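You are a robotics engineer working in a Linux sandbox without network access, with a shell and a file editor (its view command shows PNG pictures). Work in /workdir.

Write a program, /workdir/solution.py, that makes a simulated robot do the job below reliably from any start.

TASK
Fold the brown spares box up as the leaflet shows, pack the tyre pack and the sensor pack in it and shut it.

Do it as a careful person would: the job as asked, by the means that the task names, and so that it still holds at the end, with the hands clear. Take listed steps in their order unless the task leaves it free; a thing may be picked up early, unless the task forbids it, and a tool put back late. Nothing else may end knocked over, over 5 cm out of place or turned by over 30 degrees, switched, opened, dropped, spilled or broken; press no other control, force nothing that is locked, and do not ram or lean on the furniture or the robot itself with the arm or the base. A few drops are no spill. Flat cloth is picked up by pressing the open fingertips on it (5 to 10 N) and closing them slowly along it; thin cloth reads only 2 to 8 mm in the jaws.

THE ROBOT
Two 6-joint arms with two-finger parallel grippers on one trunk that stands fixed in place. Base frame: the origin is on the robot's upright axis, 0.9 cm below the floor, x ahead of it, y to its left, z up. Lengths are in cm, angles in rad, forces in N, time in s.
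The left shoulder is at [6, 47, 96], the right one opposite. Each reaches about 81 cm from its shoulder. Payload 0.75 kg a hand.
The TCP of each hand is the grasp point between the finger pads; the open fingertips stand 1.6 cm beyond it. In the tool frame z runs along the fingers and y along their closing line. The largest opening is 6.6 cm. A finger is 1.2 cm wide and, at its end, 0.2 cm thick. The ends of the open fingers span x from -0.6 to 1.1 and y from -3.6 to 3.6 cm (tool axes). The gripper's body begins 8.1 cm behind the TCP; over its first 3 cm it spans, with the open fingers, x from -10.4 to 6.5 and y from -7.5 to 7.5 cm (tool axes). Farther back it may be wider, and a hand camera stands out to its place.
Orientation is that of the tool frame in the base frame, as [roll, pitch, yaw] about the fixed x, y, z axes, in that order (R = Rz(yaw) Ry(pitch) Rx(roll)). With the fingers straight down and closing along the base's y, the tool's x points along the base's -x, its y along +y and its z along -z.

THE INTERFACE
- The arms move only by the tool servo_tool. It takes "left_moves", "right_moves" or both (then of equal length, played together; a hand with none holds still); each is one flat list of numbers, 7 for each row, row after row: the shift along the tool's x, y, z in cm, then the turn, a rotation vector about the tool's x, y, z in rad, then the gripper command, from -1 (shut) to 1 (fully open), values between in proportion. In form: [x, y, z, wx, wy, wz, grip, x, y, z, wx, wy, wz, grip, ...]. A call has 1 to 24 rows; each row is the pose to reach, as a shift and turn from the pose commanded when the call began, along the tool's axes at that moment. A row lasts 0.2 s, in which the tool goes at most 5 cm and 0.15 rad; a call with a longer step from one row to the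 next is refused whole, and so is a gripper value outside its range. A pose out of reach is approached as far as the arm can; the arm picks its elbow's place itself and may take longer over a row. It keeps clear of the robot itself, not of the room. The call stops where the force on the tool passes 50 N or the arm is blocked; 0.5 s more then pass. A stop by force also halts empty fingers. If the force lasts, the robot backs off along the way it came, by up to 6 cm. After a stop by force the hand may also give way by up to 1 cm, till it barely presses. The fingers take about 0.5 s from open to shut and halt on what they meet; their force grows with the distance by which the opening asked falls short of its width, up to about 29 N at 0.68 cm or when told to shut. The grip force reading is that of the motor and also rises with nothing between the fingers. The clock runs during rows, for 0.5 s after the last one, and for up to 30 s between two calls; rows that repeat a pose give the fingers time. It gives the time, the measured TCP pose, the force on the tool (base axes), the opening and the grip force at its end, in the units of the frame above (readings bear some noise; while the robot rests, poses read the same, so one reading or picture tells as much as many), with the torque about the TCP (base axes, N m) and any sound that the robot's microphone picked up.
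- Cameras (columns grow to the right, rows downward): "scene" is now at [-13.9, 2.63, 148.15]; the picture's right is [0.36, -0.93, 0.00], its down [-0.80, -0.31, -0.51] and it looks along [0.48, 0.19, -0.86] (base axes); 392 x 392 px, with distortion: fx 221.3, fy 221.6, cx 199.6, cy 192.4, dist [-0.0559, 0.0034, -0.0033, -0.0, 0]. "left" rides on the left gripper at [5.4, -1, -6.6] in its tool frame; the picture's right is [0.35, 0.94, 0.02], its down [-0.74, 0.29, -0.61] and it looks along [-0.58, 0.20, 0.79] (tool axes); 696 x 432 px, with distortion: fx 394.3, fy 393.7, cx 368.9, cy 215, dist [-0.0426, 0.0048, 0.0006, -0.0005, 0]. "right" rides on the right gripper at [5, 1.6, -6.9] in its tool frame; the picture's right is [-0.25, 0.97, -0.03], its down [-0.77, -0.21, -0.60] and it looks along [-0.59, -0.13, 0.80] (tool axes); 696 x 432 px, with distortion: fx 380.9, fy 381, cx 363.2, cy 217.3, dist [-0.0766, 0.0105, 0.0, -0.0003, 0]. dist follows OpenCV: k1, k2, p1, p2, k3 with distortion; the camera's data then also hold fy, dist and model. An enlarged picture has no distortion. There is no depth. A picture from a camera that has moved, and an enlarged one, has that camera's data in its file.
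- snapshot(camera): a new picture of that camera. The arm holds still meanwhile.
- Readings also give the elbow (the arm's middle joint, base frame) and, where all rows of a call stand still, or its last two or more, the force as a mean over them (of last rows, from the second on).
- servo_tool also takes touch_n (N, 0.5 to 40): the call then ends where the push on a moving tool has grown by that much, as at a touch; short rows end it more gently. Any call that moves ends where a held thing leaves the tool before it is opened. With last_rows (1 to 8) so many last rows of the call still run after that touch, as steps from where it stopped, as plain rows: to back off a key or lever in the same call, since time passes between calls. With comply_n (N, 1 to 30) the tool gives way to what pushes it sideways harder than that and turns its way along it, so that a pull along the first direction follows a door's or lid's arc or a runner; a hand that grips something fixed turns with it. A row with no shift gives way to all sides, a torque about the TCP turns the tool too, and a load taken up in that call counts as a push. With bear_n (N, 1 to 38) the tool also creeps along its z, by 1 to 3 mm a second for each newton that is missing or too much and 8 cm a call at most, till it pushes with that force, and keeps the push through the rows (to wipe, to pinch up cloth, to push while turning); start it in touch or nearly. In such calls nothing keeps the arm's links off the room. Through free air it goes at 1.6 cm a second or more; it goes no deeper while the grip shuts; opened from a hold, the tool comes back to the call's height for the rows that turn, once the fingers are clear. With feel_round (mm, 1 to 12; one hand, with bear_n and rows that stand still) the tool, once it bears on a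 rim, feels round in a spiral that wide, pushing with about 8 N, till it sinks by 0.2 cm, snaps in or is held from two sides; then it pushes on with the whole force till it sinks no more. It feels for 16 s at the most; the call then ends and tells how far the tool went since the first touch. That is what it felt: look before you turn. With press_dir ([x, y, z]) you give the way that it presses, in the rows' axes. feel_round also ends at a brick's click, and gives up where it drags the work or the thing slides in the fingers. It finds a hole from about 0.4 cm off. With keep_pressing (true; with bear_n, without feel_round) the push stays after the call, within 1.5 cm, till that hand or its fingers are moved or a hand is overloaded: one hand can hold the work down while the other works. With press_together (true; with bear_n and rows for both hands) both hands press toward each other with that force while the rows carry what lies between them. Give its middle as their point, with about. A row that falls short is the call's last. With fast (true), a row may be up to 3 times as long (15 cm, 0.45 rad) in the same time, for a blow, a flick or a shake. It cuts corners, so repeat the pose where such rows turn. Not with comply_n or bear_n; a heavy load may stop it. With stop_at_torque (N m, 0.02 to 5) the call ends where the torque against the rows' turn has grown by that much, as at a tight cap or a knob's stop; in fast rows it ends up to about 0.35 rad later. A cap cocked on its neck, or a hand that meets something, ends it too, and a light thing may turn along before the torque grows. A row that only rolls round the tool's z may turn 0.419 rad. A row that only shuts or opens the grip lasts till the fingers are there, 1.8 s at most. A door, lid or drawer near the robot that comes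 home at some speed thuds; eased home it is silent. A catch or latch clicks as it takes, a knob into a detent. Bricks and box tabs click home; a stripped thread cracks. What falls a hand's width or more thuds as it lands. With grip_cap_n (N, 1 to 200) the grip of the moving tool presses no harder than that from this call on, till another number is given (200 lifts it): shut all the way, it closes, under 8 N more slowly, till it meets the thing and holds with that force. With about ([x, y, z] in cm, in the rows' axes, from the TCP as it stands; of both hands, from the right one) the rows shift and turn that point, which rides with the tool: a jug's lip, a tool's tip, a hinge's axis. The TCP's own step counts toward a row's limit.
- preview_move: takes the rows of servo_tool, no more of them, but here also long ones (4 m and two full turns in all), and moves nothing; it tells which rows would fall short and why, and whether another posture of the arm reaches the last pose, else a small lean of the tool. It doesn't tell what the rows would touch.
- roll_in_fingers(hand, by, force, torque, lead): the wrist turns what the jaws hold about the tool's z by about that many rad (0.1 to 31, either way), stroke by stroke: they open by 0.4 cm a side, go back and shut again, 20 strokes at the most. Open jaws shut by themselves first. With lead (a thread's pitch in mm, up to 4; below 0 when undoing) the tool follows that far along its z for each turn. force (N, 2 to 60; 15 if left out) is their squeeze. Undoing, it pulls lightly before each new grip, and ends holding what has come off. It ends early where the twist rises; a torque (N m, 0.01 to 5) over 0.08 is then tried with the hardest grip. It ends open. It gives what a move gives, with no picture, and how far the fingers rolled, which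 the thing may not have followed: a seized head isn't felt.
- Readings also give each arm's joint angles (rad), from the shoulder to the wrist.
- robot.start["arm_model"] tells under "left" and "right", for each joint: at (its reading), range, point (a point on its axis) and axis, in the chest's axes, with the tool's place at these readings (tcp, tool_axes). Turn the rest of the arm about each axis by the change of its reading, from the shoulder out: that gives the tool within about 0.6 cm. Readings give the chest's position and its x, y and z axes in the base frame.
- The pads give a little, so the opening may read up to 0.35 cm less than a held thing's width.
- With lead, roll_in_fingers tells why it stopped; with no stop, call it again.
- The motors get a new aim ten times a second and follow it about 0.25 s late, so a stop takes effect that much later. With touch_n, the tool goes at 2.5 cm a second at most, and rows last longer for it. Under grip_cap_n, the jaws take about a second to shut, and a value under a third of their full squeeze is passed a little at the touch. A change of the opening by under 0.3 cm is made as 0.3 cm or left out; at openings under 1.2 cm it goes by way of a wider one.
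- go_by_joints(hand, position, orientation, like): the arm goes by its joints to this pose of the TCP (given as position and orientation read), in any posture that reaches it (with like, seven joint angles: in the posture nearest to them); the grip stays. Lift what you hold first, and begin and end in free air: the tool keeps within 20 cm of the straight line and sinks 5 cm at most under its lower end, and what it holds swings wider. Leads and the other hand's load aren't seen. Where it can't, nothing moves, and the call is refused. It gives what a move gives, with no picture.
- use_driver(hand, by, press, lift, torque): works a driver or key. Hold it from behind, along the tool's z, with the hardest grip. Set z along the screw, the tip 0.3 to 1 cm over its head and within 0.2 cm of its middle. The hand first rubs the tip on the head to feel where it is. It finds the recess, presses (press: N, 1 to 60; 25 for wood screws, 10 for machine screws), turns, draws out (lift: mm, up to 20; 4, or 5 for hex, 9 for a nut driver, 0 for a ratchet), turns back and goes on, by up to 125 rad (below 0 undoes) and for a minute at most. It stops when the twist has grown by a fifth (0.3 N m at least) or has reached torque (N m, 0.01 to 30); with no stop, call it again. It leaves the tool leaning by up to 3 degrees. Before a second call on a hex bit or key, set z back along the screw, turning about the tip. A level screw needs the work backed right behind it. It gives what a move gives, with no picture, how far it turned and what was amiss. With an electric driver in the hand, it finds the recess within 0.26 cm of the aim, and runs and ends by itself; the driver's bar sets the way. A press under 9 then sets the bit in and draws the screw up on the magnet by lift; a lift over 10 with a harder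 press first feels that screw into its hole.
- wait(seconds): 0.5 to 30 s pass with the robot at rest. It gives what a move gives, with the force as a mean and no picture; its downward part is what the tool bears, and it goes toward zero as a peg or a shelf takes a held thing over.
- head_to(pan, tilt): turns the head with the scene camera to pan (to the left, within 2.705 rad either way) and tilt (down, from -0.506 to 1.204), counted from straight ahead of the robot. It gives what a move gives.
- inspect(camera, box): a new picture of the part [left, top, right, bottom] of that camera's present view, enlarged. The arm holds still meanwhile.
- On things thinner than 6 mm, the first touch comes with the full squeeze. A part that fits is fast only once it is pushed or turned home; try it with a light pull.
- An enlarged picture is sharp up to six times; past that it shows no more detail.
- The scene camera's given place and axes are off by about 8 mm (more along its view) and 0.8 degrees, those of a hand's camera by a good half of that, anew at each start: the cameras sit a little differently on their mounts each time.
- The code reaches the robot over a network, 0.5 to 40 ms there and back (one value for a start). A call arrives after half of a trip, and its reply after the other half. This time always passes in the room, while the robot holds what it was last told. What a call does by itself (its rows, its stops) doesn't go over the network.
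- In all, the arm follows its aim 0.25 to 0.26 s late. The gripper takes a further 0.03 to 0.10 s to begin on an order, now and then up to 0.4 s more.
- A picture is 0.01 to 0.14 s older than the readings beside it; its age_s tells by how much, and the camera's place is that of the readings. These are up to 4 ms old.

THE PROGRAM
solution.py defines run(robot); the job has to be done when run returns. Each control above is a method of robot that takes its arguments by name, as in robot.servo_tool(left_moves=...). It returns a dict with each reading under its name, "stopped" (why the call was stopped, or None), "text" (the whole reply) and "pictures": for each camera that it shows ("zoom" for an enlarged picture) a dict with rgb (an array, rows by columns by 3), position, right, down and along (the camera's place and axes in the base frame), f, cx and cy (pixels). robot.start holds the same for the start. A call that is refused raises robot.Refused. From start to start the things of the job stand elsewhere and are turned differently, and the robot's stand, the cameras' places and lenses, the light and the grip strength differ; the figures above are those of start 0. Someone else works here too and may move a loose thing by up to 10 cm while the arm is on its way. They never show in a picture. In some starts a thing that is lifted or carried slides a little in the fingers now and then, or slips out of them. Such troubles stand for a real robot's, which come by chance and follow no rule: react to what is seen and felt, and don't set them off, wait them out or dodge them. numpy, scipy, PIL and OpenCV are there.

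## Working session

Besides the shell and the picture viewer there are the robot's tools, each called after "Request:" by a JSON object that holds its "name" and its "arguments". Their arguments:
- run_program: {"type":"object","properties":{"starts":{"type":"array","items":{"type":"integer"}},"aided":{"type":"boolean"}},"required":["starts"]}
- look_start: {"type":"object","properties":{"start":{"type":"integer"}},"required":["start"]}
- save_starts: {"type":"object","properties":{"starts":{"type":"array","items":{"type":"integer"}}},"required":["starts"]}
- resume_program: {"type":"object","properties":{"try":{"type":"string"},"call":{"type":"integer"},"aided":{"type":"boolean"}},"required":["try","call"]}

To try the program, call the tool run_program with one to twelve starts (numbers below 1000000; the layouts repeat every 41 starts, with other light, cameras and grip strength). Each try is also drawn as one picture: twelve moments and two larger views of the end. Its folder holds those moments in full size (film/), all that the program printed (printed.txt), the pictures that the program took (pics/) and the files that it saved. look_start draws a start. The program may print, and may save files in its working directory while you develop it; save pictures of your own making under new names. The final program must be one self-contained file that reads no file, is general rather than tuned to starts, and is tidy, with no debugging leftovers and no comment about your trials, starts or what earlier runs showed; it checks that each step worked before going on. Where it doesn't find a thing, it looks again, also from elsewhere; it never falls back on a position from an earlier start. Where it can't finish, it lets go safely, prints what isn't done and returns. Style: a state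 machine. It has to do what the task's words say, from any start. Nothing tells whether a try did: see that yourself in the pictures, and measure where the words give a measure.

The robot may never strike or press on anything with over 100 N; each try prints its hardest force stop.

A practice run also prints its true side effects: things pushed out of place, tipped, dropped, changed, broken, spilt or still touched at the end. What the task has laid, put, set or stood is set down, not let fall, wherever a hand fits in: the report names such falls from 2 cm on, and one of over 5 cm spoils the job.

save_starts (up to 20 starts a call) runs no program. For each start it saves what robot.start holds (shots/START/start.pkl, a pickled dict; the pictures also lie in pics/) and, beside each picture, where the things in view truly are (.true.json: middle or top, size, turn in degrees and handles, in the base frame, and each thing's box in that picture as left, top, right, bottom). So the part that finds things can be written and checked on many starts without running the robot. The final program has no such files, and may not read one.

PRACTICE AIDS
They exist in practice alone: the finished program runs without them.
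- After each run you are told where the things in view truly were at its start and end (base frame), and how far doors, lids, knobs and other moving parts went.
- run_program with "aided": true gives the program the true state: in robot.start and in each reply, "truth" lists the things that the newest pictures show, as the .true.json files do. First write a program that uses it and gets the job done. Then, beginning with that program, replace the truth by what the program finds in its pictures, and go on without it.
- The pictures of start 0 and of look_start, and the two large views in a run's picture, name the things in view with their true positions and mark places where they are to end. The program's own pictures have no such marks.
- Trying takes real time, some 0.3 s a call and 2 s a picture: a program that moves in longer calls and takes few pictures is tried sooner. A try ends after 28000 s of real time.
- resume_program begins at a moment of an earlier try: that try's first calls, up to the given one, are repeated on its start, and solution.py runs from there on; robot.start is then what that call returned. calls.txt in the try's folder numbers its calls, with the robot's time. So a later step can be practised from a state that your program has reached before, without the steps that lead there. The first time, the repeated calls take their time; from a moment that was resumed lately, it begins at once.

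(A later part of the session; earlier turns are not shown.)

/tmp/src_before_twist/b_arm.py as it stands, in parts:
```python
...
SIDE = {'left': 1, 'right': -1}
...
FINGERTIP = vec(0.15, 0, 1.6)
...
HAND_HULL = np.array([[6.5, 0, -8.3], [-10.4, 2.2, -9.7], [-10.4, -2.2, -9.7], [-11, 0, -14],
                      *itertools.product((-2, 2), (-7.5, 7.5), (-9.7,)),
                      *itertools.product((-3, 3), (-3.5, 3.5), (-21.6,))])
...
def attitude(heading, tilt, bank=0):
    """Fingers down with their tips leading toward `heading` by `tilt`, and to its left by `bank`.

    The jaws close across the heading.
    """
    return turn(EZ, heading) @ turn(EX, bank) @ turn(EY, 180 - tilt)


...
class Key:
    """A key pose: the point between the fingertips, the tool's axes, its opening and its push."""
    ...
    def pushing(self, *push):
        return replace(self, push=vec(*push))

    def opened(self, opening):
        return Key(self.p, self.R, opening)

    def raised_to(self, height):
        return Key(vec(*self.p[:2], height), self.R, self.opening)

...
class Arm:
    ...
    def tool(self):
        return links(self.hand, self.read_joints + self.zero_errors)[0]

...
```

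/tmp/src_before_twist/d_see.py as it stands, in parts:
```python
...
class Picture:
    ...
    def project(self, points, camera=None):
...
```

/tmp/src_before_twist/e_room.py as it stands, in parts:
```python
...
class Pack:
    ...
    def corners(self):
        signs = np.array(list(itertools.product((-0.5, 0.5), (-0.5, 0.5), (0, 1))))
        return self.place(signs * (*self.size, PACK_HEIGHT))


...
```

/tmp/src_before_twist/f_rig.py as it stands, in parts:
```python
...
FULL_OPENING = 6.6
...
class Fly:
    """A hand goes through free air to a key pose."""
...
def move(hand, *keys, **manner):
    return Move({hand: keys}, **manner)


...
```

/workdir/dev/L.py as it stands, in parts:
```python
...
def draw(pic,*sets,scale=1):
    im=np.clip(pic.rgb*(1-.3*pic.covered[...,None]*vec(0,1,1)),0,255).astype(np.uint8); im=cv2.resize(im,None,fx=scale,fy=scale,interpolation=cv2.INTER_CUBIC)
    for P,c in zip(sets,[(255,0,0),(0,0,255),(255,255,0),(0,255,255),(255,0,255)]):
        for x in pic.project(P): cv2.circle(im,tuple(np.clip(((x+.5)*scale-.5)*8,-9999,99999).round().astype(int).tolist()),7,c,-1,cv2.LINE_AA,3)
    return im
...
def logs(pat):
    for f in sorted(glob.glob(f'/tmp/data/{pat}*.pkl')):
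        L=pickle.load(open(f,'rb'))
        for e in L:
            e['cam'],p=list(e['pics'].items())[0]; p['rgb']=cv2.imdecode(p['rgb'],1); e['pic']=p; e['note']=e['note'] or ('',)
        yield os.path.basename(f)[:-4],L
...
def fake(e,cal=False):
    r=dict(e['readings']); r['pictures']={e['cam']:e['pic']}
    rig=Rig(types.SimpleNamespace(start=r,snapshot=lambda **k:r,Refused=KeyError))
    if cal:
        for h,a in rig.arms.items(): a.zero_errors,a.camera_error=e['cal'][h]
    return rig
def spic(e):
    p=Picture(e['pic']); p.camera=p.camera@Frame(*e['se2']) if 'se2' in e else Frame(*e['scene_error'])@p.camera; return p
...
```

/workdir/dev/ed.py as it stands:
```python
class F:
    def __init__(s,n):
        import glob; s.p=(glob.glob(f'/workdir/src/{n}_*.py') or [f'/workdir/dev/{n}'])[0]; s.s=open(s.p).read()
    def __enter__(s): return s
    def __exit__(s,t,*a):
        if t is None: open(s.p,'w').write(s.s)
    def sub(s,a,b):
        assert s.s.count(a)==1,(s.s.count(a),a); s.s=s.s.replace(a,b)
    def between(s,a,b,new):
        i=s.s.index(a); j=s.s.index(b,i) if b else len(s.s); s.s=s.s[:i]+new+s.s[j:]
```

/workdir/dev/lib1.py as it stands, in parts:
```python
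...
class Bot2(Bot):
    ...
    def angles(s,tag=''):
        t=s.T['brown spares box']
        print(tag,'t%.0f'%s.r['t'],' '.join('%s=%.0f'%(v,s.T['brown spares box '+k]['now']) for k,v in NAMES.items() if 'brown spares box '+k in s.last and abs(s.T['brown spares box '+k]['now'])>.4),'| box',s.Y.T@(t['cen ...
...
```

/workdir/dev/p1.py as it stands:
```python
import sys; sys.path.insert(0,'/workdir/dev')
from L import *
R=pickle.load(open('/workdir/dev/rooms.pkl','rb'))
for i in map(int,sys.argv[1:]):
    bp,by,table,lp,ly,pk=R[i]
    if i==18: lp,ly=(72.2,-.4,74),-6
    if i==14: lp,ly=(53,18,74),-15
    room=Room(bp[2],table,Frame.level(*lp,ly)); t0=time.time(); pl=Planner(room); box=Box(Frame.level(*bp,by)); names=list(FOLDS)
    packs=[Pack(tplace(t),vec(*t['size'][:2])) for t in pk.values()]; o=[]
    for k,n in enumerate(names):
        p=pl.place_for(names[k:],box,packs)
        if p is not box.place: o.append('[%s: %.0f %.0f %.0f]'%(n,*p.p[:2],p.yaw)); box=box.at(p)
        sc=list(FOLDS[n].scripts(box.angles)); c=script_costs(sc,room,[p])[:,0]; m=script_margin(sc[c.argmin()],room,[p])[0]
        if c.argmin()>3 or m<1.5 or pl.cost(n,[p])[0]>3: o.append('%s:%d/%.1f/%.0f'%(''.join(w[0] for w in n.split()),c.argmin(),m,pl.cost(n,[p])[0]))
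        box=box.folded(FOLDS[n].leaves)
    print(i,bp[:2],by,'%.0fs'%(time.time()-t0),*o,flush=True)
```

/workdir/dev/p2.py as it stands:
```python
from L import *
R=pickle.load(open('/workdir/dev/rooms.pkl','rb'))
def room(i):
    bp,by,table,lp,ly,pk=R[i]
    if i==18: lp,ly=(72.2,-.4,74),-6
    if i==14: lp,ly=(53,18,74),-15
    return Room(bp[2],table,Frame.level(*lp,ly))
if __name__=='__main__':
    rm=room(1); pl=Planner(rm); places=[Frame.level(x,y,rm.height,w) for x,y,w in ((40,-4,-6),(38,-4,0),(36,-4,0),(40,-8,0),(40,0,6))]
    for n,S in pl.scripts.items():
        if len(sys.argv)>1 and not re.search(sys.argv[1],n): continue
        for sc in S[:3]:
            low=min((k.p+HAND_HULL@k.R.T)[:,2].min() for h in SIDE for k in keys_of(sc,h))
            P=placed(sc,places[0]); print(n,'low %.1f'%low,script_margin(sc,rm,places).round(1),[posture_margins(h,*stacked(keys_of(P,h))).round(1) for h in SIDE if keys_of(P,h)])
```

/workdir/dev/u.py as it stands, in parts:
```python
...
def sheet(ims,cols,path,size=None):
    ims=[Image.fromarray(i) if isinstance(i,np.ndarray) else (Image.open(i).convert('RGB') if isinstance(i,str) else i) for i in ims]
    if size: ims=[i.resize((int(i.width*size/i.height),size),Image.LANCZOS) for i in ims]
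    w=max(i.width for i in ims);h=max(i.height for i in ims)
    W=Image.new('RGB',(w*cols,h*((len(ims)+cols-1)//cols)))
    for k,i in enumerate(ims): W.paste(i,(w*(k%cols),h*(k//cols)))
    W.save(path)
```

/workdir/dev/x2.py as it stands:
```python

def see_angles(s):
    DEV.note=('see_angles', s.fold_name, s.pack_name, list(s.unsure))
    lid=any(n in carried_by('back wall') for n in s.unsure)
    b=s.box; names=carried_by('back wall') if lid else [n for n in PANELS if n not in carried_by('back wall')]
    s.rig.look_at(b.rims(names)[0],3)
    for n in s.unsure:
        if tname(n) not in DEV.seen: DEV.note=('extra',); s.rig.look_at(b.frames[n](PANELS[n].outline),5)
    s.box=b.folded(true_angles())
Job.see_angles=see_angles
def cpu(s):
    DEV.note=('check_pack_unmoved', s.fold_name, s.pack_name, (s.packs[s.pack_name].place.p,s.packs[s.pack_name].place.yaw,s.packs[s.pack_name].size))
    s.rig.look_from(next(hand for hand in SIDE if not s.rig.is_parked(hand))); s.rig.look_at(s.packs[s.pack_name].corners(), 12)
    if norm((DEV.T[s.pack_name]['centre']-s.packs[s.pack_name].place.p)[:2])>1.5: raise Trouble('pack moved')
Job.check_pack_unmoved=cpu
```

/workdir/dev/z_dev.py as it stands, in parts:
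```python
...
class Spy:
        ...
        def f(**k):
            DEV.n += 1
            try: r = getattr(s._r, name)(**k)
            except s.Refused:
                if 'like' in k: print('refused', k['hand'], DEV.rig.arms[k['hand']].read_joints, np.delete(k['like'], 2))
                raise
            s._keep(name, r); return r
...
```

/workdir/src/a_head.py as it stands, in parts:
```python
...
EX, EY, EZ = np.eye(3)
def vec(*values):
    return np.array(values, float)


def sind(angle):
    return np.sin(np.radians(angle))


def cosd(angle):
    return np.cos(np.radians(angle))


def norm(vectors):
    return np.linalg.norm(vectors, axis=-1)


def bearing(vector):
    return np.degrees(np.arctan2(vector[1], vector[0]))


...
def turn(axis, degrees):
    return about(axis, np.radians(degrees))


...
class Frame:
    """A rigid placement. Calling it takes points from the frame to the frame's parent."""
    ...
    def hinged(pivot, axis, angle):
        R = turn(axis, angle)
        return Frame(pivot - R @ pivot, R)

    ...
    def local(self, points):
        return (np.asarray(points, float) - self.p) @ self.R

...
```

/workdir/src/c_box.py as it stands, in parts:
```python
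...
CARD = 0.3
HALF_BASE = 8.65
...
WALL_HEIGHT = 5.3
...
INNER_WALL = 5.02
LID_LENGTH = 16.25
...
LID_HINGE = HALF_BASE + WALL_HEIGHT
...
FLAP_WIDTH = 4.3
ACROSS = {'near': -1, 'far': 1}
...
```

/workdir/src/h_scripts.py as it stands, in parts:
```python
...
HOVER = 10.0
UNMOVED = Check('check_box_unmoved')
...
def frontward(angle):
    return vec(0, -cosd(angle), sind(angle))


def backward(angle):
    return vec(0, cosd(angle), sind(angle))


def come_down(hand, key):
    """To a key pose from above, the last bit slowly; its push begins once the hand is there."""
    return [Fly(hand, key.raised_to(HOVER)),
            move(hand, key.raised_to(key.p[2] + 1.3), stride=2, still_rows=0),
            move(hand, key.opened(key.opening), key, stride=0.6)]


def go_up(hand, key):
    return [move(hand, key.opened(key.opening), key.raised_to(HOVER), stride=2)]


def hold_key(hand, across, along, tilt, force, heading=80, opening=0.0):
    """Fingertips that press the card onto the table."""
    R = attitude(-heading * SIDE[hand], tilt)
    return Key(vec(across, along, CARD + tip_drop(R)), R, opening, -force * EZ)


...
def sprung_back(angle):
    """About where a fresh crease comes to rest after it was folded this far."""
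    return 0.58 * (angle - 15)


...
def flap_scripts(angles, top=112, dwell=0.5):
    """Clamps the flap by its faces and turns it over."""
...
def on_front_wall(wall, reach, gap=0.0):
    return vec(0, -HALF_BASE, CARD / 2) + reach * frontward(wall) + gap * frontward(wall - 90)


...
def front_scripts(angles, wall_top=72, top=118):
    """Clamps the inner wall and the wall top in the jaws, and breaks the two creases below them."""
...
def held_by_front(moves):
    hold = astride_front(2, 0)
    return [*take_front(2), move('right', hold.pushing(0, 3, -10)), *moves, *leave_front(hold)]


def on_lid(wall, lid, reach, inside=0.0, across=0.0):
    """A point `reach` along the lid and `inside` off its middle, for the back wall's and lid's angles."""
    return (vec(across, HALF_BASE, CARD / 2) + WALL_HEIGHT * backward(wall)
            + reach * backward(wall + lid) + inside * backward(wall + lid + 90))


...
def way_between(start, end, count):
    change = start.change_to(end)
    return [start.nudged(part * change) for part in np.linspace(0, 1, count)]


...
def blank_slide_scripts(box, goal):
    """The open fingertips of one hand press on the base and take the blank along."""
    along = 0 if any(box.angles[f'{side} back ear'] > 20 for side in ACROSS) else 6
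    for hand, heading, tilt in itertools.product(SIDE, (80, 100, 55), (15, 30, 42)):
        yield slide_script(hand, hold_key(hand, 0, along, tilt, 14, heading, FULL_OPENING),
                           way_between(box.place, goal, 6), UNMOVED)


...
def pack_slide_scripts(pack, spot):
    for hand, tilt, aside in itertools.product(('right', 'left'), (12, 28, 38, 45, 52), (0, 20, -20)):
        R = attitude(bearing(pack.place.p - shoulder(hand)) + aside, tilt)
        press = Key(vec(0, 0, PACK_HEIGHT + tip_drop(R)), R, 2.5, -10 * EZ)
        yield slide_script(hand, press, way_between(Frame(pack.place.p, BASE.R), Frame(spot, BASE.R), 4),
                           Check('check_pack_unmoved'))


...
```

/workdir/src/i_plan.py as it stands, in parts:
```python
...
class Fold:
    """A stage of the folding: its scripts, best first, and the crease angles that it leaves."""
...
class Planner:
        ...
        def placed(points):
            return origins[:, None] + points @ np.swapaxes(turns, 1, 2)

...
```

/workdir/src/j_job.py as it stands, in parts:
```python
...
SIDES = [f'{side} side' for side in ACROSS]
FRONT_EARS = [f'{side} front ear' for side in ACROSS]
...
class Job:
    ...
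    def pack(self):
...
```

```bash
cd /workdir/dev; cp -r ../src /tmp/src_twist; cat > /tmp/e.py <<'E'
import sys; sys.path.insert(0,'/workdir/dev')
from ed import F
with F('h') as f:
    f.sub("TWIST_GRIPS = ((90, 0), (90, -12), (-90, 24))\n","")
    f.between('def about_lid_crease','def crease_moves','''def on_lid(wall, lid, reach, inside=0.0):
    """A point `reach` along the lid and `inside` off its middle, for the back wall's and lid's angles."""
    return (vec(0, HALF_BASE, CARD / 2) + WALL_HEIGHT * backward(wall)
            + reach * backward(wall + lid) + inside * backward(wall + lid + 90))


def jaws_on(hand, point, angle, opening=0.0, back=0.0):
    """Jaws round a panel that rises by the angle toward the hand's end of the blank, clear of the table."""
    p = point + back * vec(0, SIDE[hand] * cosd(angle), sind(angle))
    p[2] = max(p[2], 0.6 + 0.42 * opening)
    slope = max(angle, 47 - 4.8 * p[2])
    return Key(p, attitude(0, 0, SIDE[hand] * (slope - 90)), opening)


def go_round(hand, point, angle, depth):
    """Brings the open jaws over a raised panel's edge, to a point that lies `depth` within it."""
    outside = jaws_on(hand, point, angle, 4.5, depth + 2)
    above = outside.raised_to(max(outside.p[2] + 2, HOVER))
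    return [Fly(hand, above), move(hand, above, above, outside, jaws_on(hand, point, angle, 4.5))]


def tipping_script(hold, lid, pivot, axis, top, pitch=27):
    """Breaks the crease of a panel that the right hand holds flat: the left turns the rest, by the lid."""
    def handle(tip, opening=0.0, back=0.0):
        return jaws_on('left', on_lid(0, pitch, LID_LENGTH - 2), pitch, opening, back).placed(
            Frame.hinged(pivot + CARD / 2 * EZ, axis, tip))

    eased = sprung_back(top) + 8
    return [*come_down('right', hold), UNMOVED,
            *go_round('left', on_lid(0, lid, LID_LENGTH - 2), lid, FLAP_WIDTH + 2),
            move('left', handle(0, 1.3), handle(0), still_rows=3),
            move('left', *map(handle, np.linspace(0, top, 12)), dwell=4),
            move('left', *map(handle, np.linspace(top, eased, 4))),
            *go_up('right', hold),
            move('left', *map(handle, np.linspace(eased, 0, 6)), *[handle(0, 4)] * 3,
                 handle(0, 4, FLAP_WIDTH + 5))]


def side_lift_scripts(side, angles):
    s = ACROSS[side]
    for heading, tilt in itertools.product((90, 75, 105), (30, 42)):
        hold = hold_key('right', 11.4 * s, -4, tilt, 18, heading, bank=10 * s)
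        yield tipping_script(hold, angles['lid'], HALF_BASE * s * EX, s * EY, 62)


def front_lift_scripts(angles):
    for pitch in (27, 20):
        yield tipping_script(hold_key('right', 0, -11.7, 35, 18, 90), angles['lid'], -HALF_BASE * EY, EX,
                             45, pitch)


def press_lid(hand, hold, lid):
    """The steps that press the raised lid flat, and those that let it up again."""
    arc = [replace(hold.opened(hold.opening), p=Frame.hinged(LID_HINGE * EY, EX, angle)(hold.p))
           for angle in np.linspace(lid + 20, 0, 5)]
    return ([Fly(hand, arc[0].raised_to(HOVER)), UNMOVED, move(hand, *arc, hold)],
            [move(hand, *arc[::-1], arc[0].raised_to(HOVER))])


''')
    f.sub("""def hold_key(hand, across, along, tilt, force, heading=80, opening=0.0):""","""def hold_key(hand, across, along, tilt, force, heading=80, opening=0.0, bank=0):""")
    f.sub("attitude(-heading * SIDE[hand], tilt)","attitude(-heading * SIDE[hand], tilt, bank)")
    f.between('def side_twist_scripts','def side_scripts','')
    f.between('def wing_twist_scripts','def wing_scripts','')
    f.between('def flap_scripts','def ear_scripts','''def flap_scripts(angles, top=112, dwell=0.5):
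    """Clamps the flap by its faces and turns it over."""
    def on_flap(lid, fold):
        return on_lid(0, lid, LID_LENGTH) + 1.2 * backward(lid + fold), lid + fold

    def clamping(fold, opening=0.0, back=0.0):
        return jaws_on('left', *on_flap(24, fold), opening, back)

    now, rest = angles['flap'], sprung_back(top)
    yield held_by_front([
        *go_round('left', *on_flap(angles['lid'], now), FLAP_WIDTH - 1),
        move('left', clamping(now, 2.5), clamping(now, 1.3), clamping(now), still_rows=3),
        move('left', *map(clamping, np.linspace(now, top, 8)), dwell=dwell),
        move('left', clamping((top + rest) / 2), clamping(rest), *[clamping(rest, 3)] * 3,
             clamping(rest, 3, 7))])


''')
    f.between('def front_scripts','def roll_scripts','''def front_scripts(angles, wall_top=66, top=118):
    """Clamps the inner wall and the wall top in the jaws, and breaks the two creases below them."""
    def on_top(wall, fold):
        return on_front_wall(wall, WALL_HEIGHT) + 0.2 * frontward(wall + fold), wall + fold

    def clamping(wall, fold, opening=0.0, back=0.0):
        return jaws_on('right', *on_top(wall, fold), opening, back)

    fold = angles['wall top'] + angles['inner wall']
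    stations = [*np.linspace((42, fold), (wall_top, 40), 6), *np.linspace((wall_top, 40), (10, top), 8)]
    for tilt in (25, 35):
        hold = hold_key('left', 0, 11.5, tilt, 18, 90, 5)
        yield [*come_down('left', hold), UNMOVED,
               *go_round('right', *on_top(angles['front wall'], fold), INNER_WALL + 1),
               move('right', *(clamping(42, fold, opening) for opening in (3, 1.3, 0)), still_rows=3),
               move('right', *(clamping(*station) for station in stations), dwell=4),
               move('right', clamping(20, 90), clamping(32, 62), *[clamping(32, 62, 3)] * 3,
                    clamping(32, 62, 3, 9)),
               *go_up('left', hold)]


''')
    f.between('def on_lid(wall, lid, reach, inside=0.0, across=0.0)','def from_behind','')
with F('i') as f:
    f.sub("folds[f'{side} side twist'] = Fold(partial(side_twist_scripts, side), {f'{side} side': 32})","folds[f'{side} side lift'] = Fold(partial(side_lift_scripts, side),\n                                          {f'{side} side': 28, f'{side} wing': 17, 'lid': 31})")
    f.sub("    folds['front'] = Fold(front_scripts, {'front wall': 25, 'wall top': 62, 'lid': 18})\n","    folds['front wall lift'] = Fold(front_lift_scripts, {'front wall': 18, 'lid': 31})\n    folds['front'] = Fold(front_scripts, {'front wall': 20, 'wall top': 62})\n")
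    f.between("    for side in ACROSS:\n        folds[f'{side} wing twist']","    for side in ACROSS:\n        folds[f'{side} wing']","")
    f.sub("{f'{side} wing': 93}","{f'{side} wing': 93, 'lid': 7}")
    f.sub("{'flap': 58}","{'flap': 58, 'lid': 12}")
with F('j') as f:
    f.sub("' twist'","' lift'"); f.sub("angles[panel] > 15","angles[panel] > 12")
    f.sub("(*SIDES, *FRONT_EARS, 'front', 'roll')","(*SIDES, *FRONT_EARS, 'front wall', 'front', 'roll')")
    f.between("LID_NEEDED =","\n","LID_NEEDED = {'far side lift': 12, 'near side lift': 12, 'front wall lift': 12, 'back wall': 4}")
E
python3 /tmp/e.py; python3 p2.py 'lift|front$|flap'
```

```text
far side lift low 2.8 [-2.4  3.8  5.2  2.4 -7.1] [array([ -2.4, -23.2]), array([4.1, 4.1])]
far side lift low 2.4 [-2.4  4.3  5.6  2.4 -2.1] [array([ -2.4, -23.2]), array([4.8, 4.8])]
far side lift low 2.8 [-2.4  4.4  5.7  2.4  0.3] [array([ -2.4, -23.2]), array([6.2, 6.2])]
near side lift low 4.3 [-0.4 -3.  -4.4 -0.2 -5.3] [array([2., 2.]), array([-0.4, -0.4])]
near side lift low 2.4 [ 0.9 -3.  -4.4 -0.2 -5.3] [array([2., 2.]), array([-3.7,  1.8])]
near side lift low 4.3 [-0.2 -3.  -4.4 -1.8 -5.3] [array([2., 2.]), array([0.1, 0.1])]
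front wall lift low 3.6 [3.8 6.3 6.4 2.6 8.4] [array([  3.8, -23.9]), array([5.9, 5.9])]
front wall lift low 1.9 [5.9 6.8 6.4 5.1 8.4] [array([  5.9, -24.2]), array([5.9, 5.9])]
front low 1.9 [ 3.4  4.4  5.4  5.9 -0.1] [array([8.7, 7.7]), array([  3.4, -23.2])]
front low 1.9 [ 3.4  4.4  5.4  5.9 -0.1] [array([8.3, 8.3]), array([  3.4, -23.2])]
flap low 1.9 [7.3 9.1 8.7 5.4 6.9] [array([  7.3, -23.8]), array([11. , -4.2])]
```

```bash
cd /workdir/dev; cat > /tmp/q.py <<'E'
import sys; sys.path.insert(0,'/workdir/dev')
from L import *
ims=[]
for name,Lg in logs('077'):
  for e in Lg:
    if e['n'] in (151,283,287,198):
        rig=fake(e,True); p=spic(e); h='left' if e['n']==198 else 'right'; T=rig.arms[h].tool()
        A=T(FINGERTIP+HAND_HULL); B=T(FINGERTIP+np.array([[x,y,z] for x in (-2,2) for y in (-4.5,4.5) for z in np.arange(-12.7,-9.6,.3)]))
        c=p.project(T(vec(0,0,-7))).astype(int)*2; im=draw(p,A,B,scale=2); im=np.pad(im,((300,300),(300,300),(0,0))); ims.append(cv2.convertScaleAbs(cv2.resize(im[c[1]+100:c[1]+500,c[0]+100:c[0]+500],(600,600)),alpha=1.6))
sheet(ims,2,'/tmp/a.png')
E
python3 /tmp/q.py
```

```text
(no output)
```

View /tmp/a.png

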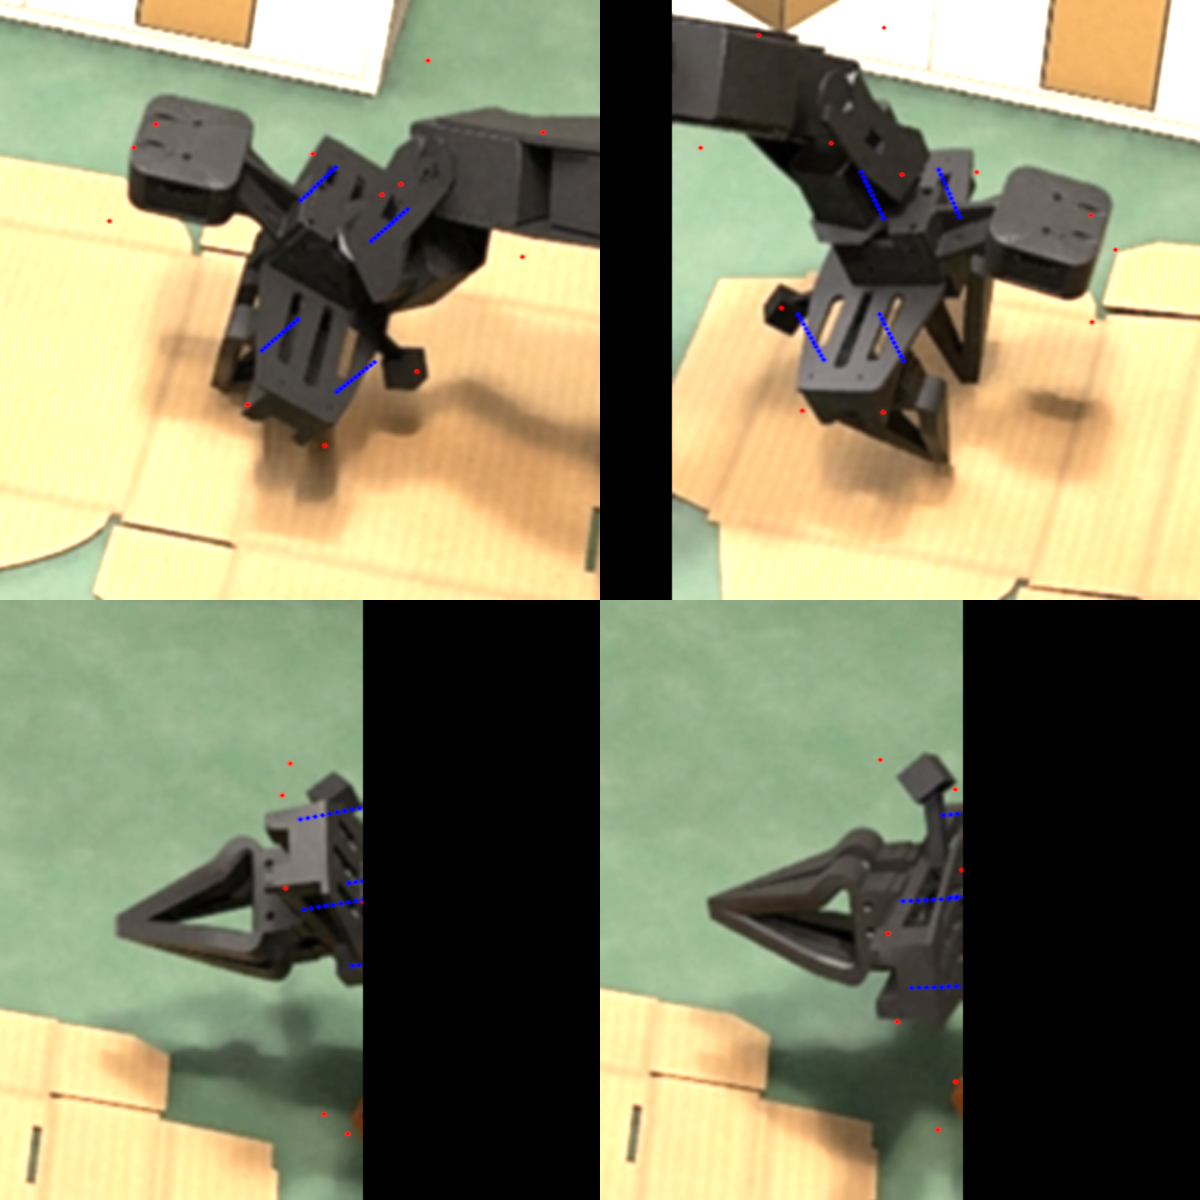

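```bash
cd /workdir/dev; python3 p1.py 1 2; ./rs 068_start1 140 "DEV.halt=True; DEV.until=lambda s:s.tries[s.fold_name]>0 or s.fold_name=='near back ear'; DEV.film=['far side lift','near side lift']; DEV.rows=8; DEV.only='left'; DEV.below=26; DEV.view=[[-14,-20,0],[14,44,10]]" x2.py
```

```text
1 [46.5  9.9] -9.0 8s [lid: 40 -12 0]
2 [30.7 18.8] 6.0 8s [lid: 36 -16 12] [near side lift: 40 -14 6] nsl:0/0.9/3 ns:9/1.8/3 nbe:1/1.4/2 fbe:4/1.7/2 nw:4/0.6/5 [far wing: 32 2 0]
/workdir/runs/068_start1
```

Request:
{"name": "resume_program", "arguments": {"try": "068_start1", "call": 140, "aided": true}}

```text
start 1: the program ran to its end; ended at 456 s after 211 calls; force stops 0; side effects: none; picture: runs/078_start1/film.png
truly, at the start (base frame, cm): brown spares box middle [46.5, 9.9, 74.0], turned -9.0 degrees; tyre pack middle [38.0, -14.6, 74.7], turned -71.0 degrees; brown spares box inside top [46.6, 10.0, 74.1], turned -9.0 degrees; sensor pack middle [33.5, -27.1, 74.7], turned -150.0 degrees; brown spares box inner wall middle [43.9, -7.2, 74.0], turned to -0.0 degrees (shut 90.0, open 0.0); brown spares box wall top middle [44.3, -4.3, 74.0], turned to -0.0 degrees (shut 90.0, open 0.0); brown spares box front wall middle [44.8, -1.3, 74.0], turned to -0.0 degrees (shut 90.0, open 0.0); brown spares box left front ear middle [33.6, 0.5, 74.0], turned to -0.0 degrees (shut 90.0, open 0.0); brown spares box right front ear middle [56.0, -3.0, 74.0], turned to -0.0 degrees (shut 90.0, open 0.0); brown spares box left side middle [35.4, 11.6, 74.0], turned to 0.0 degrees (shut 90.0, open 0.0); brown spares box left back ear middle [37.1, 22.7, 74.0], turned to 0.0 degrees (shut 90.0, open 0.0); brown spares box right side middle [57.7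, 8.1, 74.0], turned to -0.0 degrees (shut 90.0, open 0.0); brown spares box back wall middle [48.3, 21.0, 74.0], turned to -0.0 degrees (shut 90.0, open 0.0); brown spares box left lid wing middle [39.9, 33.6, 74.0], turned to 0.0 degrees (shut 90.0, open 0.0)
truly, at the end (base frame, cm): brown spares box middle [41.8, -10.3, 74.0], turned 0.0 degrees; tyre pack middle [49.3, -40.5, 74.7], turned -72.0 degrees; brown spares box inside top [41.8, -10.1, 74.1], turned 0.0 degrees; sensor pack middle [33.4, -37.6, 74.7], turned -157.0 degrees; brown spares box lid flap middle [41.8, 20.1, 82.4], turned to 1.3 degrees (shut 90.0, open 0.0); brown spares box inner wall middle [41.8, -27.5, 74.0], turned to -0.0 degrees (shut 90.0, open 0.0); brown spares box left front ear middle [32.3, -21.5, 76.6], turned to -12.1 degrees (shut 90.0, open 0.0); brown spares box wall top middle [41.8, -24.6, 74.0], turned to 0.0 degrees (shut 90.0, open 0.0); brown spares box front wall middle [41.8, -21.6, 74.0], turned to 0.1 degrees (shut 90.0, open 0.0); brown spares box right front ear middle [51.0, -21.5, 76.6], turned to -8.3 degrees (shut 90.0, open 0.0); brown spares box left lid wing middle [31.6, 11.0, 78.3], turned to 15.1 degrees (shut 90.0, open 0.0)
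truly, parts that move: brown spares box inner wall turns from 90 (shut) to 0 (open) degrees: -0 at the start, -0 to -0 on the way, -0 at the end; brown spares box wall top turns from 90 (shut) to 0 (open) degrees: -0 at the start, -0 to 0.1 on the way, 0 at the end; brown spares box front wall turns from 90 (shut) to 0 (open) degrees: -0 at the start, -0 to 7.1 on the way, 0.1 at the end; brown spares box left front ear turns from 90 (shut) to 0 (open) degrees: -0 at the start, -26.5 to 0.6 on the way, -12.1 at the end; brown spares box right front ear turns from 90 (shut) to 0 (open) degrees: -0 at the start, -21 to 0.2 on the way, -8.3 at the end; brown spares box left side turns from 90 (shut) to 0 (open) degrees: 0 at the start, 0 to 145.7 on the way, 86.7 at the end; brown spares box left back ear turns from 90 (shut) to 0 (open) degrees: 0 at the start, -26.5 to 0 on the way, -12.1 at the end; brown spares box right side turns from 90 (shut) to 0 (open) degrees: -0 at the start, -0 to 143.8 on the way, 85.4 at the end
```

```bash
cd /workdir/dev; ./o; ./f 078 5 310
```

```text
== 078_start1
#144 at 40.9 -3.3 -7 > lid
#164 LID=32 > clear t[ 48. -33.]
#177 ERR[-0.19  0.21 -0.22] > clear s[ 34. -30.]
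#188 ERR[-0.19  0.21 -0.23] > clear s[ 34. -32.]
#199 ERR[-0.19  0.2  -0.22] > clear s[ 34. -33.]
#210 ERR[-0.19  0.21 -0.22] > clear s[ 34. -35.]
#221 ERR[-0.19  0.2  -0.22] > clear s[ 34. -36.]
#232 ERR[-0.19  0.2  -0.22] > shift 41 -10 0
#244 LID=32(28) at 41.5 -9.9 1 ERR[-0.15  0.2  -0.04] > far side lift
#251     LID=28 moved[ 0.2 -0.3 -0.4] l d[0.1 2.5 1.4] F[-6  3  5]
#253     l d[ 0.  -0.1  0.2] F[-6  4  5]
#255     LID=26 l d[-0.1 -0.2  0.1] F[ 3 -4  2]
#257     fS=19 FW=3 moved[ 0.7 -0.3 -0.4] l d[-7.8 -0.2 -1.6] F[-10   2   4]
#259     fS=40 fW=4 BW=5 LID=21 moved[ 2.3 -0.3  0. ] l d[-3.8 -0.2  0.4] F[-12   2   7]
#261     fS=55 FW=7 fW=26 BW=9 LID=19 moved[ 4.  -0.3 -1. ] l d[-0.2 -0.4  1. ] F[-15   3   9]
#264     fS=34 FW=5 fW=13 BW=-0 LID=27 moved[ 1.7 -0.3 -0.4] l d[-0.3 -0.2  0. ] F[11 -2 -6]
#268     fS=30 FW=1 moved[ 0.9 -0.   0.4] l d[ 1.3 -8.2 -2.7] F[ 9 -1 -6]
#270     moved[ 0.8 -0.   0. ] l d[ 0.2 -5.9 -3. ] F[ 6 -3 -8]
#272     l d[-0.1 -0.1  0. ] F[ 7 -2 -7]
#281 fS=30 fW=12 LID=27 at 42.1 -9.8 1 > near side lift
#288     moved[ 0.2 -0.1  0.5] l d[-0.2  2.5  1.5] F[-7  3  5]
#290     l d[-0.1  0.  -0.1] F[-5  3  5]
#292     l d[ 0.1 -0.  -0.1] F[-4  2  2]
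#294     nS=19 BW=1 moved[-0.3  0.   0.5] l d[ 7.6 -0.1 -1.6] F[ 8 -4 -7]
#296     nS=40 FW=2 nW=5 BW=5 LID=21 moved[-1.9  0.   0.1] l d[ 3.8 -0.   0.1] F[ 6 -2 -4]
#298     nS=57 nW=31 BW=8 LID=19 moved[-3.9  0.   0.1] l d[ 0.2 -0.   0.4] F[ 6 -3  6]
#301     nS=34 nW=15 BW=2 LID=25 moved[-1.4  0.   0.6] l d[-0.1 -0.   0.1] F[-5  0  2]
#305     nS=31 LID=27 moved[-0.   0.1  0.1] l d[-1.3 -8.2 -2.6] F[-7  1  4]
#307     FW=1 BW=-0 l d[ 0.1 -5.9 -2.9] F[ 7 -4 -7]
#309     l d[ 0.  -0.1  0.1] F[ 7 -2 -7]
#317 nS=31 nW=15 > far side
#334 fS=85 fB=-8 fF=-8 ERR[-0.4   0.19 -0.42] > near side
#351 nS=87 nB=-12 nF=-12 ERR[-0.21  0.25 -0.23] > near back ear
#351 sim 456 real 298 cpu 13
20
```

View /tmp/a.png

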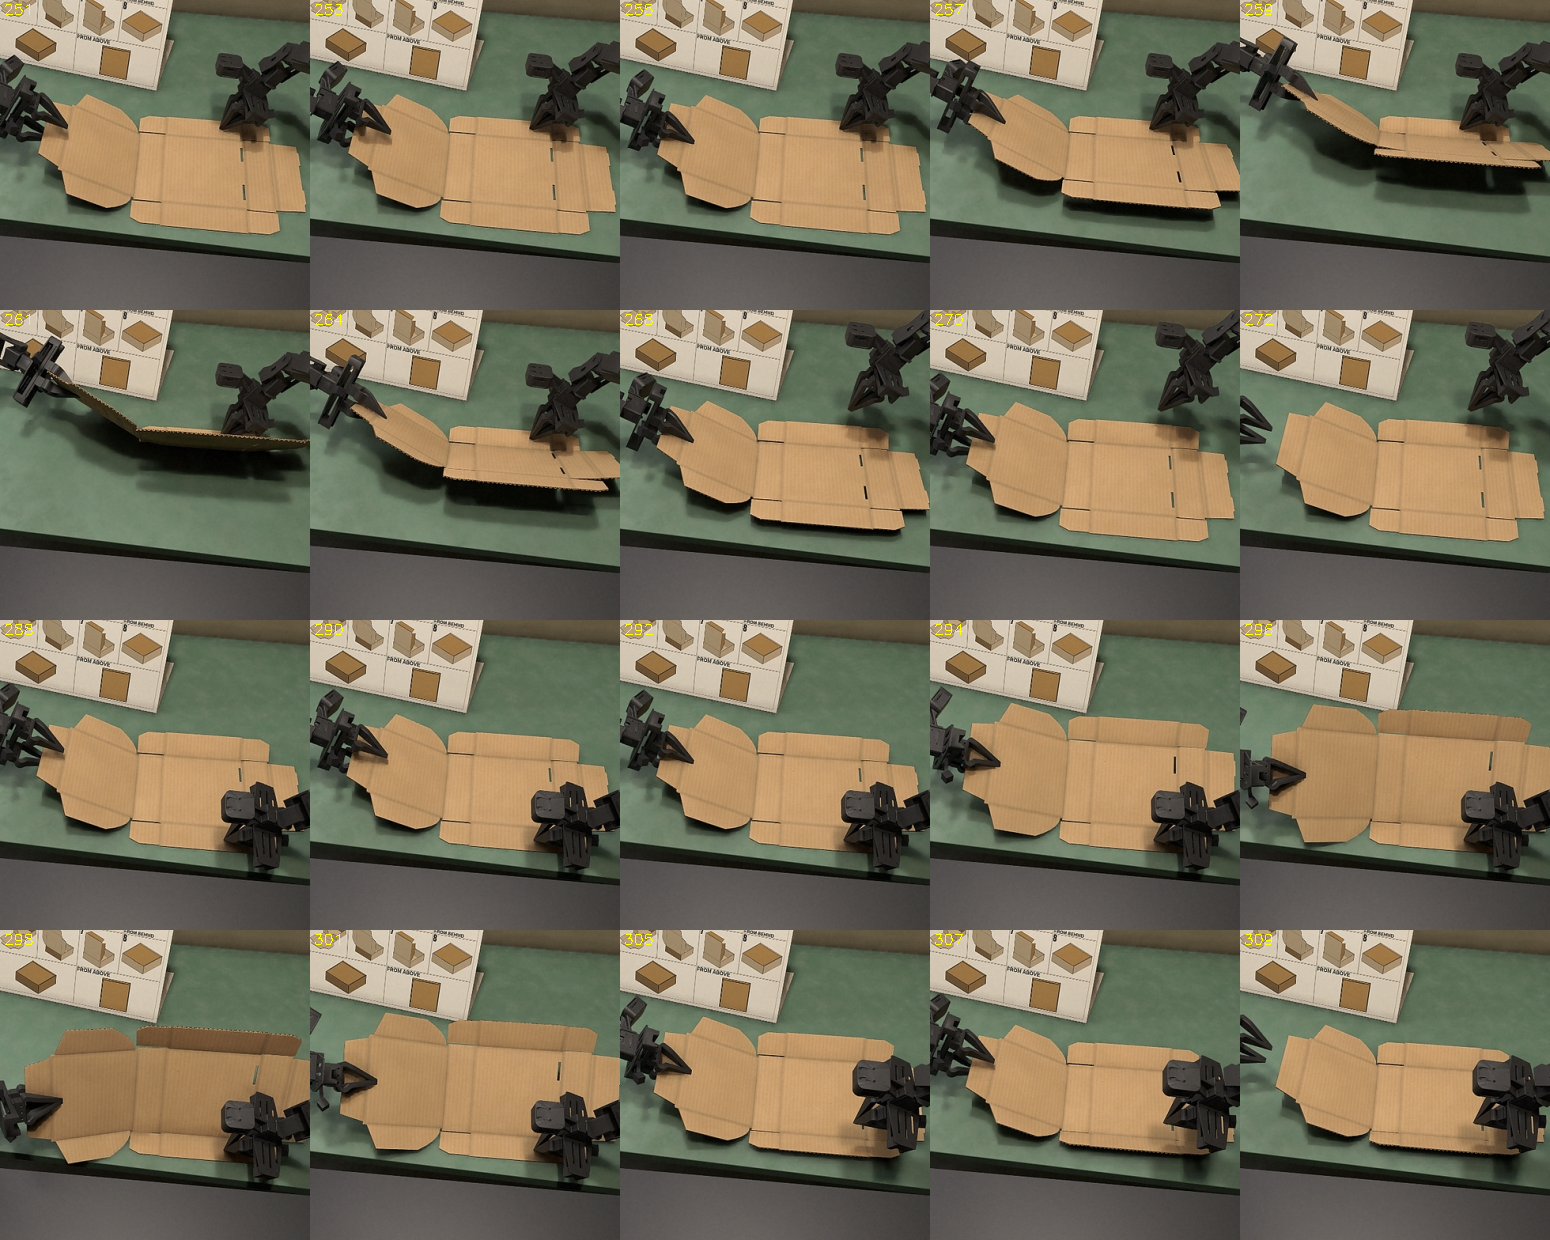

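```bash
cd /workdir/dev; cat > /tmp/e.py <<'E'
import sys; sys.path.insert(0,'/workdir/dev')
from ed import F
with F('h') as f:
    f.between('def slide_script','def tray_slide_scripts','''def blank_slide_scripts(box, goal, force=14):
    """The open fingertips of one hand press on the base and take the blank along."""
    along = 0 if any(box.angles[f'{side} back ear'] > 20 for side in ACROSS) else 6
    for hand, heading, tilt in itertools.product(SIDE, (80, 100, 55), (15, 30, 42)):
        press = hold_key(hand, 0, along, tilt, force, heading, FULL_OPENING)
        keys = [press.placed(place) for place in way_between(box.place, goal, 6)]
        travel = keys[-1].p - keys[0].p
        push = press.push + 0.3 * force * travel / max(norm(travel), 2)
        yield [*come_down(hand, keys[0]), UNMOVED,
               move(hand, *(key.pushing(*push) for key in keys), stride=1, swing=2),
               *go_up(hand, keys[-1])]


'''.replace("*come_down(hand, keys[0])","*placed(come_down(hand, press), box.place)").replace("*go_up(hand, keys[-1])","*placed(go_up(hand, press), goal)"))
    f.between('def pack_slide_scripts','def packing_scripts','''def pack_slide_scripts(pack, spot):
    """Two fingertips push a pack along the table."""
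    way = Frame(pack.place.p, turn(EZ, bearing(spot - pack.place.p)))
    start, end = way.local(pack.corners())[:, 0].min() - 2.5, way.local(spot)[0] - 3.5
    for aside, hand, tilt, heading in itertools.product(
            (0, 30, -30, 55, -55), ('right', 'left'), (10, 28, 43), (0, 180)):
        first, last = (Key(vec(reach, 0, 1), attitude(heading + aside, tilt), 3.2) for reach in (start, end))
        yield placed([*come_down(hand, first), move(hand, last, stride=1),
                      *go_up(hand, replace(last, p=last.p - EX))], way)


''')
    f.sub("""    return [Fly(hand, key.raised_to(HOVER)),
            move(hand, key.raised_to(key.p[2] + 1.3)""","""    return [Fly(hand, key.raised_to(HOVER)),
            move(hand, key.raised_to(key.p[2] + 1.3)""")
with F('i') as f:
    f.sub("{f'{side} side': 28, f'{side} wing': 17, 'lid': 31}","{f'{side} side': 30, f'{side} wing': 14, 'lid': 27}")
    f.sub("{'front wall': 18, 'lid': 31}","{'front wall': 20, 'lid': 27}")
E
python3 /tmp/e.py; ./rs 078_start1 351 "DEV.halt=True; DEV.until=lambda s:s.tries[s.fold_name]>1; DEV.film=['front wall lift','front','near wing','flap']; DEV.below=26; DEV.view=[[-14,-22,0],[14,38,10]]" x2.py
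```

```text
/workdir/runs/078_start1
```

Request:
{"name": "resume_program", "arguments": {"try": "078_start1", "call": 351, "aided": true}}

```text
start 1: the program ran to its end; ended at 1050 s after 350 calls; force stops 0; side effects: none; picture: runs/079_start1/film.png
truly, at the start (base frame, cm): brown spares box middle [46.5, 9.9, 74.0], turned -9.0 degrees; tyre pack middle [38.0, -14.6, 74.7], turned -71.0 degrees; brown spares box inside top [46.6, 10.0, 74.1], turned -9.0 degrees; sensor pack middle [33.5, -27.1, 74.7], turned -150.0 degrees; brown spares box inner wall middle [43.9, -7.2, 74.0], turned to -0.0 degrees (shut 90.0, open 0.0); brown spares box wall top middle [44.3, -4.3, 74.0], turned to -0.0 degrees (shut 90.0, open 0.0); brown spares box front wall middle [44.8, -1.3, 74.0], turned to -0.0 degrees (shut 90.0, open 0.0); brown spares box left front ear middle [33.6, 0.5, 74.0], turned to -0.0 degrees (shut 90.0, open 0.0); brown spares box right front ear middle [56.0, -3.0, 74.0], turned to -0.0 degrees (shut 90.0, open 0.0); brown spares box left side middle [35.4, 11.6, 74.0], turned to 0.0 degrees (shut 90.0, open 0.0); brown spares box left back ear middle [37.1, 22.7, 74.0], turned to 0.0 degrees (shut 90.0, open 0.0); brown spares box right side middle [57.7, 8.1, 74.0], turned to -0.0 degrees (shut 90.0, open 0.0); brown spares box back wall middle [48.3, 21.0, 74.0], turned to -0.0 degrees (shut 90.0, open 0.0); brown spares box left lid wing middle [39.9, 33.6, 74.0], turned to 0.0 degrees (shut 90.0, open 0.0)
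truly, at the end (base frame, cm): brown spares box middle [41.9, -9.9, 74.0], turned -3.0 degrees; brown spares box wall top middle [41.5, -18.2, 79.3], turned to 82.4 degrees (shut 90.0, open 0.0); brown spares box front wall middle [41.5, -18.5, 76.6], turned to 89.5 degrees (shut 90.0, open 0.0); brown spares box inner wall middle [41.5, -17.8, 76.7], turned to 96.8 degrees (shut 90.0, open 0.0); brown spares box lid flap middle [41.5, -17.4, 77.1], turned to 87.4 degrees (shut 90.0, open 0.0)
truly, parts that move: brown spares box inner wall turns from 90 (shut) to 0 (open) degrees: -0 at the start, -0 to 108.8 on the way, 96.8 at the end; brown spares box wall top turns from 90 (shut) to 0 (open) degrees: -0 at the start, -0 to 99.5 on the way, 82.4 at the end; brown spares box front wall turns from 90 (shut) to 0 (open) degrees: -0 at the start, -0 to 91.6 on the way, 89.5 at the end; brown spares box left front ear turns from 90 (shut) to 0 (open) degrees: -0 at the start, -26.5 to 146.6 on the way, 89.6 at the end; brown spares box right front ear turns from 90 (shut) to 0 (open) degrees: -0 at the start, -21 to 143.1 on the way, 89.6 at the end; brown spares box left side turns from 90 (shut) to 0 (open) degrees: 0 at the start, 0 to 145.7 on the way, 89.3 at the end; brown spares box left back ear turns from 90 (shut) to 0 (open) degrees: 0 at the start, -26.5 to 165.8 on the way, 89.8 at the end; brown spares box right side turns from 90 (shut) to 0 (open) degrees: -0 at the start, -0 to 143.8 on the way, 89.3 at the end
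```

```bash
cd /workdir/dev; ./o; ./f 079 6 260
```

```text
== 079_start1
#355 nS=87 fS=85 nB=-12 fB=-8 nF=-12 fF=-8 nW=15 fW=12 LID=27 at 42.2 -9.6 1 ERR[-0.18  0.25 -0.2 ] > near back ear
#372 nS=81 nB=92 > far back ear
#389 fS=80 fB=90 ERR[-0.05  0.23 -0.03] > near front ear
#405 nB=87 nF=86 ERR[-0.14  0.22 -0.14] > far front ear
#421 fF=84 ERR[-0.16  0.29 -0.08] > front wall lift
#424     r d[-0.1  0.3 -0.1] F[-6 -2  5]
#426     r d[-0.   0.1  0.2] F[ 2 -1 25]
#430     l d[ 0.  -0.1  0.1] F[-5  2  5]
#432     LID=22 l d[0.2 0.  0.3] F[-3  1  4]
#436     FW=23 LID=26 moved[ 0.1 -0.9  0.1] l d[ 0.   0.  -0.3] F[10 -8 -2]
#438     r d[-0.2  0.2 -0.1] F[-1 -1 -7]
#440     FW=20 moved[ 0.1 -0.2  0.1] l d[-0.1 -2.6 -0.9] F[ 5 -1 -7]
#442     l d[-0.  -0.1 -0. ] F[ 6 -2 -8]
#449 FW=20 > clear t[ 50. -40.]
#458 ERR[-0.14  0.26 -0.18] > clear s[ 34. -37.]
#467 ERR[-0.14  0.27 -0.19] > front
#470     l d[-0.4 -0.3  0.2] F[ 1 -2  4]
#472     l d[-0.4 -0.2 -0. ] F[-2  1 22]
#476     r d[0.1 0.2 0. ] F[-2 -1 -5]
#478     FW=35 WT=3 BW=4 r d[0.1 0.3 0.2] F[-2  1 -5]
#480     FW=20 WT=97 IW=10 BW=-0 r d[ 0.  -0.1  0.9] F[-11 -10  12]
#482     r d[ 0.  -0.   0.9] F[-12 -12  11]
#485     FW=30 WT=57 IW=2 r d[ 0. -0. -0.] F[ 0 -1 -6]
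#487     l d[-0.3 -0.3 -0.1] F[ 0  0 -6]
#493 FW=30 WT=57 ERR[-0.18  0.28 -0.68] > roll
#519   MSG ['heard: click, click']
#528 nS=89 fS=89 nF=90 fF=90 FW=90 WT=81 IW=98 at 41.7 -9.4 -1 ERR[-0.16  0.29 -0.53] > near wing
#532     BW=-3 LID=11 moved[ 0.2 -0.2  0.5] r d[-0.1 -0.1  0.1] F[ 5  5 24]
#535     l d[-0.3 -0.1  0.1] F[-4  3  5]
#537     nW=158 LID=9 l d[ 0.2  0.  -0.1] F[-7  2  6] r d[ 0.1 -0.1  0.1] F[-6 -7 26]
#540     nW=94 LID=6 l d[-0.  -0.1 -0. ] F[ 0  0 -7]
#542     LID=11 moved[ 0.2 -0.2 -0.1] r d[ 0.1 -0.1  0.1] F[ 6  6 -6]
#549 nW=94 LID=11 > far wing
#566 fW=96 LID=4 at 42.4 -9.2 2 ERR[-0.1   0.22 -0.24] > lid
#587 LID=32 ERR[-0.1   0.23 -0.56] > flap
#591     r d[-0.1  0.2  0.1] F[2 1 3]
#593     r d[-0.1  0.1 -0. ] F[0 0 3]
#595     r d[-0.1  0.2 -0. ] F[-3 -5 13]
#598     l d[ 0.1 -0.   0.2] F[-6  4  4]
#600     LID=24 l d[-0.   0.1  0. ] F[-1 -1  3]
#602     FL=108 moved[ 0.1  0.2 -0.4] l d[0.2 0.  0.3] F[-8 14  2]
#605     FL=57 l d[-0.1 -0.1 -0.1] F[ 1  0 -6]
#607     moved[ 0.1  0.2 -0. ] r d[ 0.1 -0.2 -0.2] F[ 0  0 -6]
#614 FL=57 LID=24 at 42.3 -8.9 1 > back wall
#632 nB=97 fB=95 FL=52 BW=25 LID=46 at 42.4 -8.6 -0 ERR[-0.17  0.23  0.01] > back wall
#650 nB=100 fB=98 BW=35 at 42.6 -8.6 -1 > pack s[ 30. -38.]
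#664 > pack t[ 53. -45.]
#678 ERR[-0.13  0.21 -0.5 ] > shut
#701 The box is folded, packed and shut.
#701 nB=90 fB=90 FL=87 BW=88 LID=92 at 42.3 -9.3 -2 ERR[-0.22  0.23 -0.06] > None False
#701 sim 1050 real 683 cpu 14
29
```

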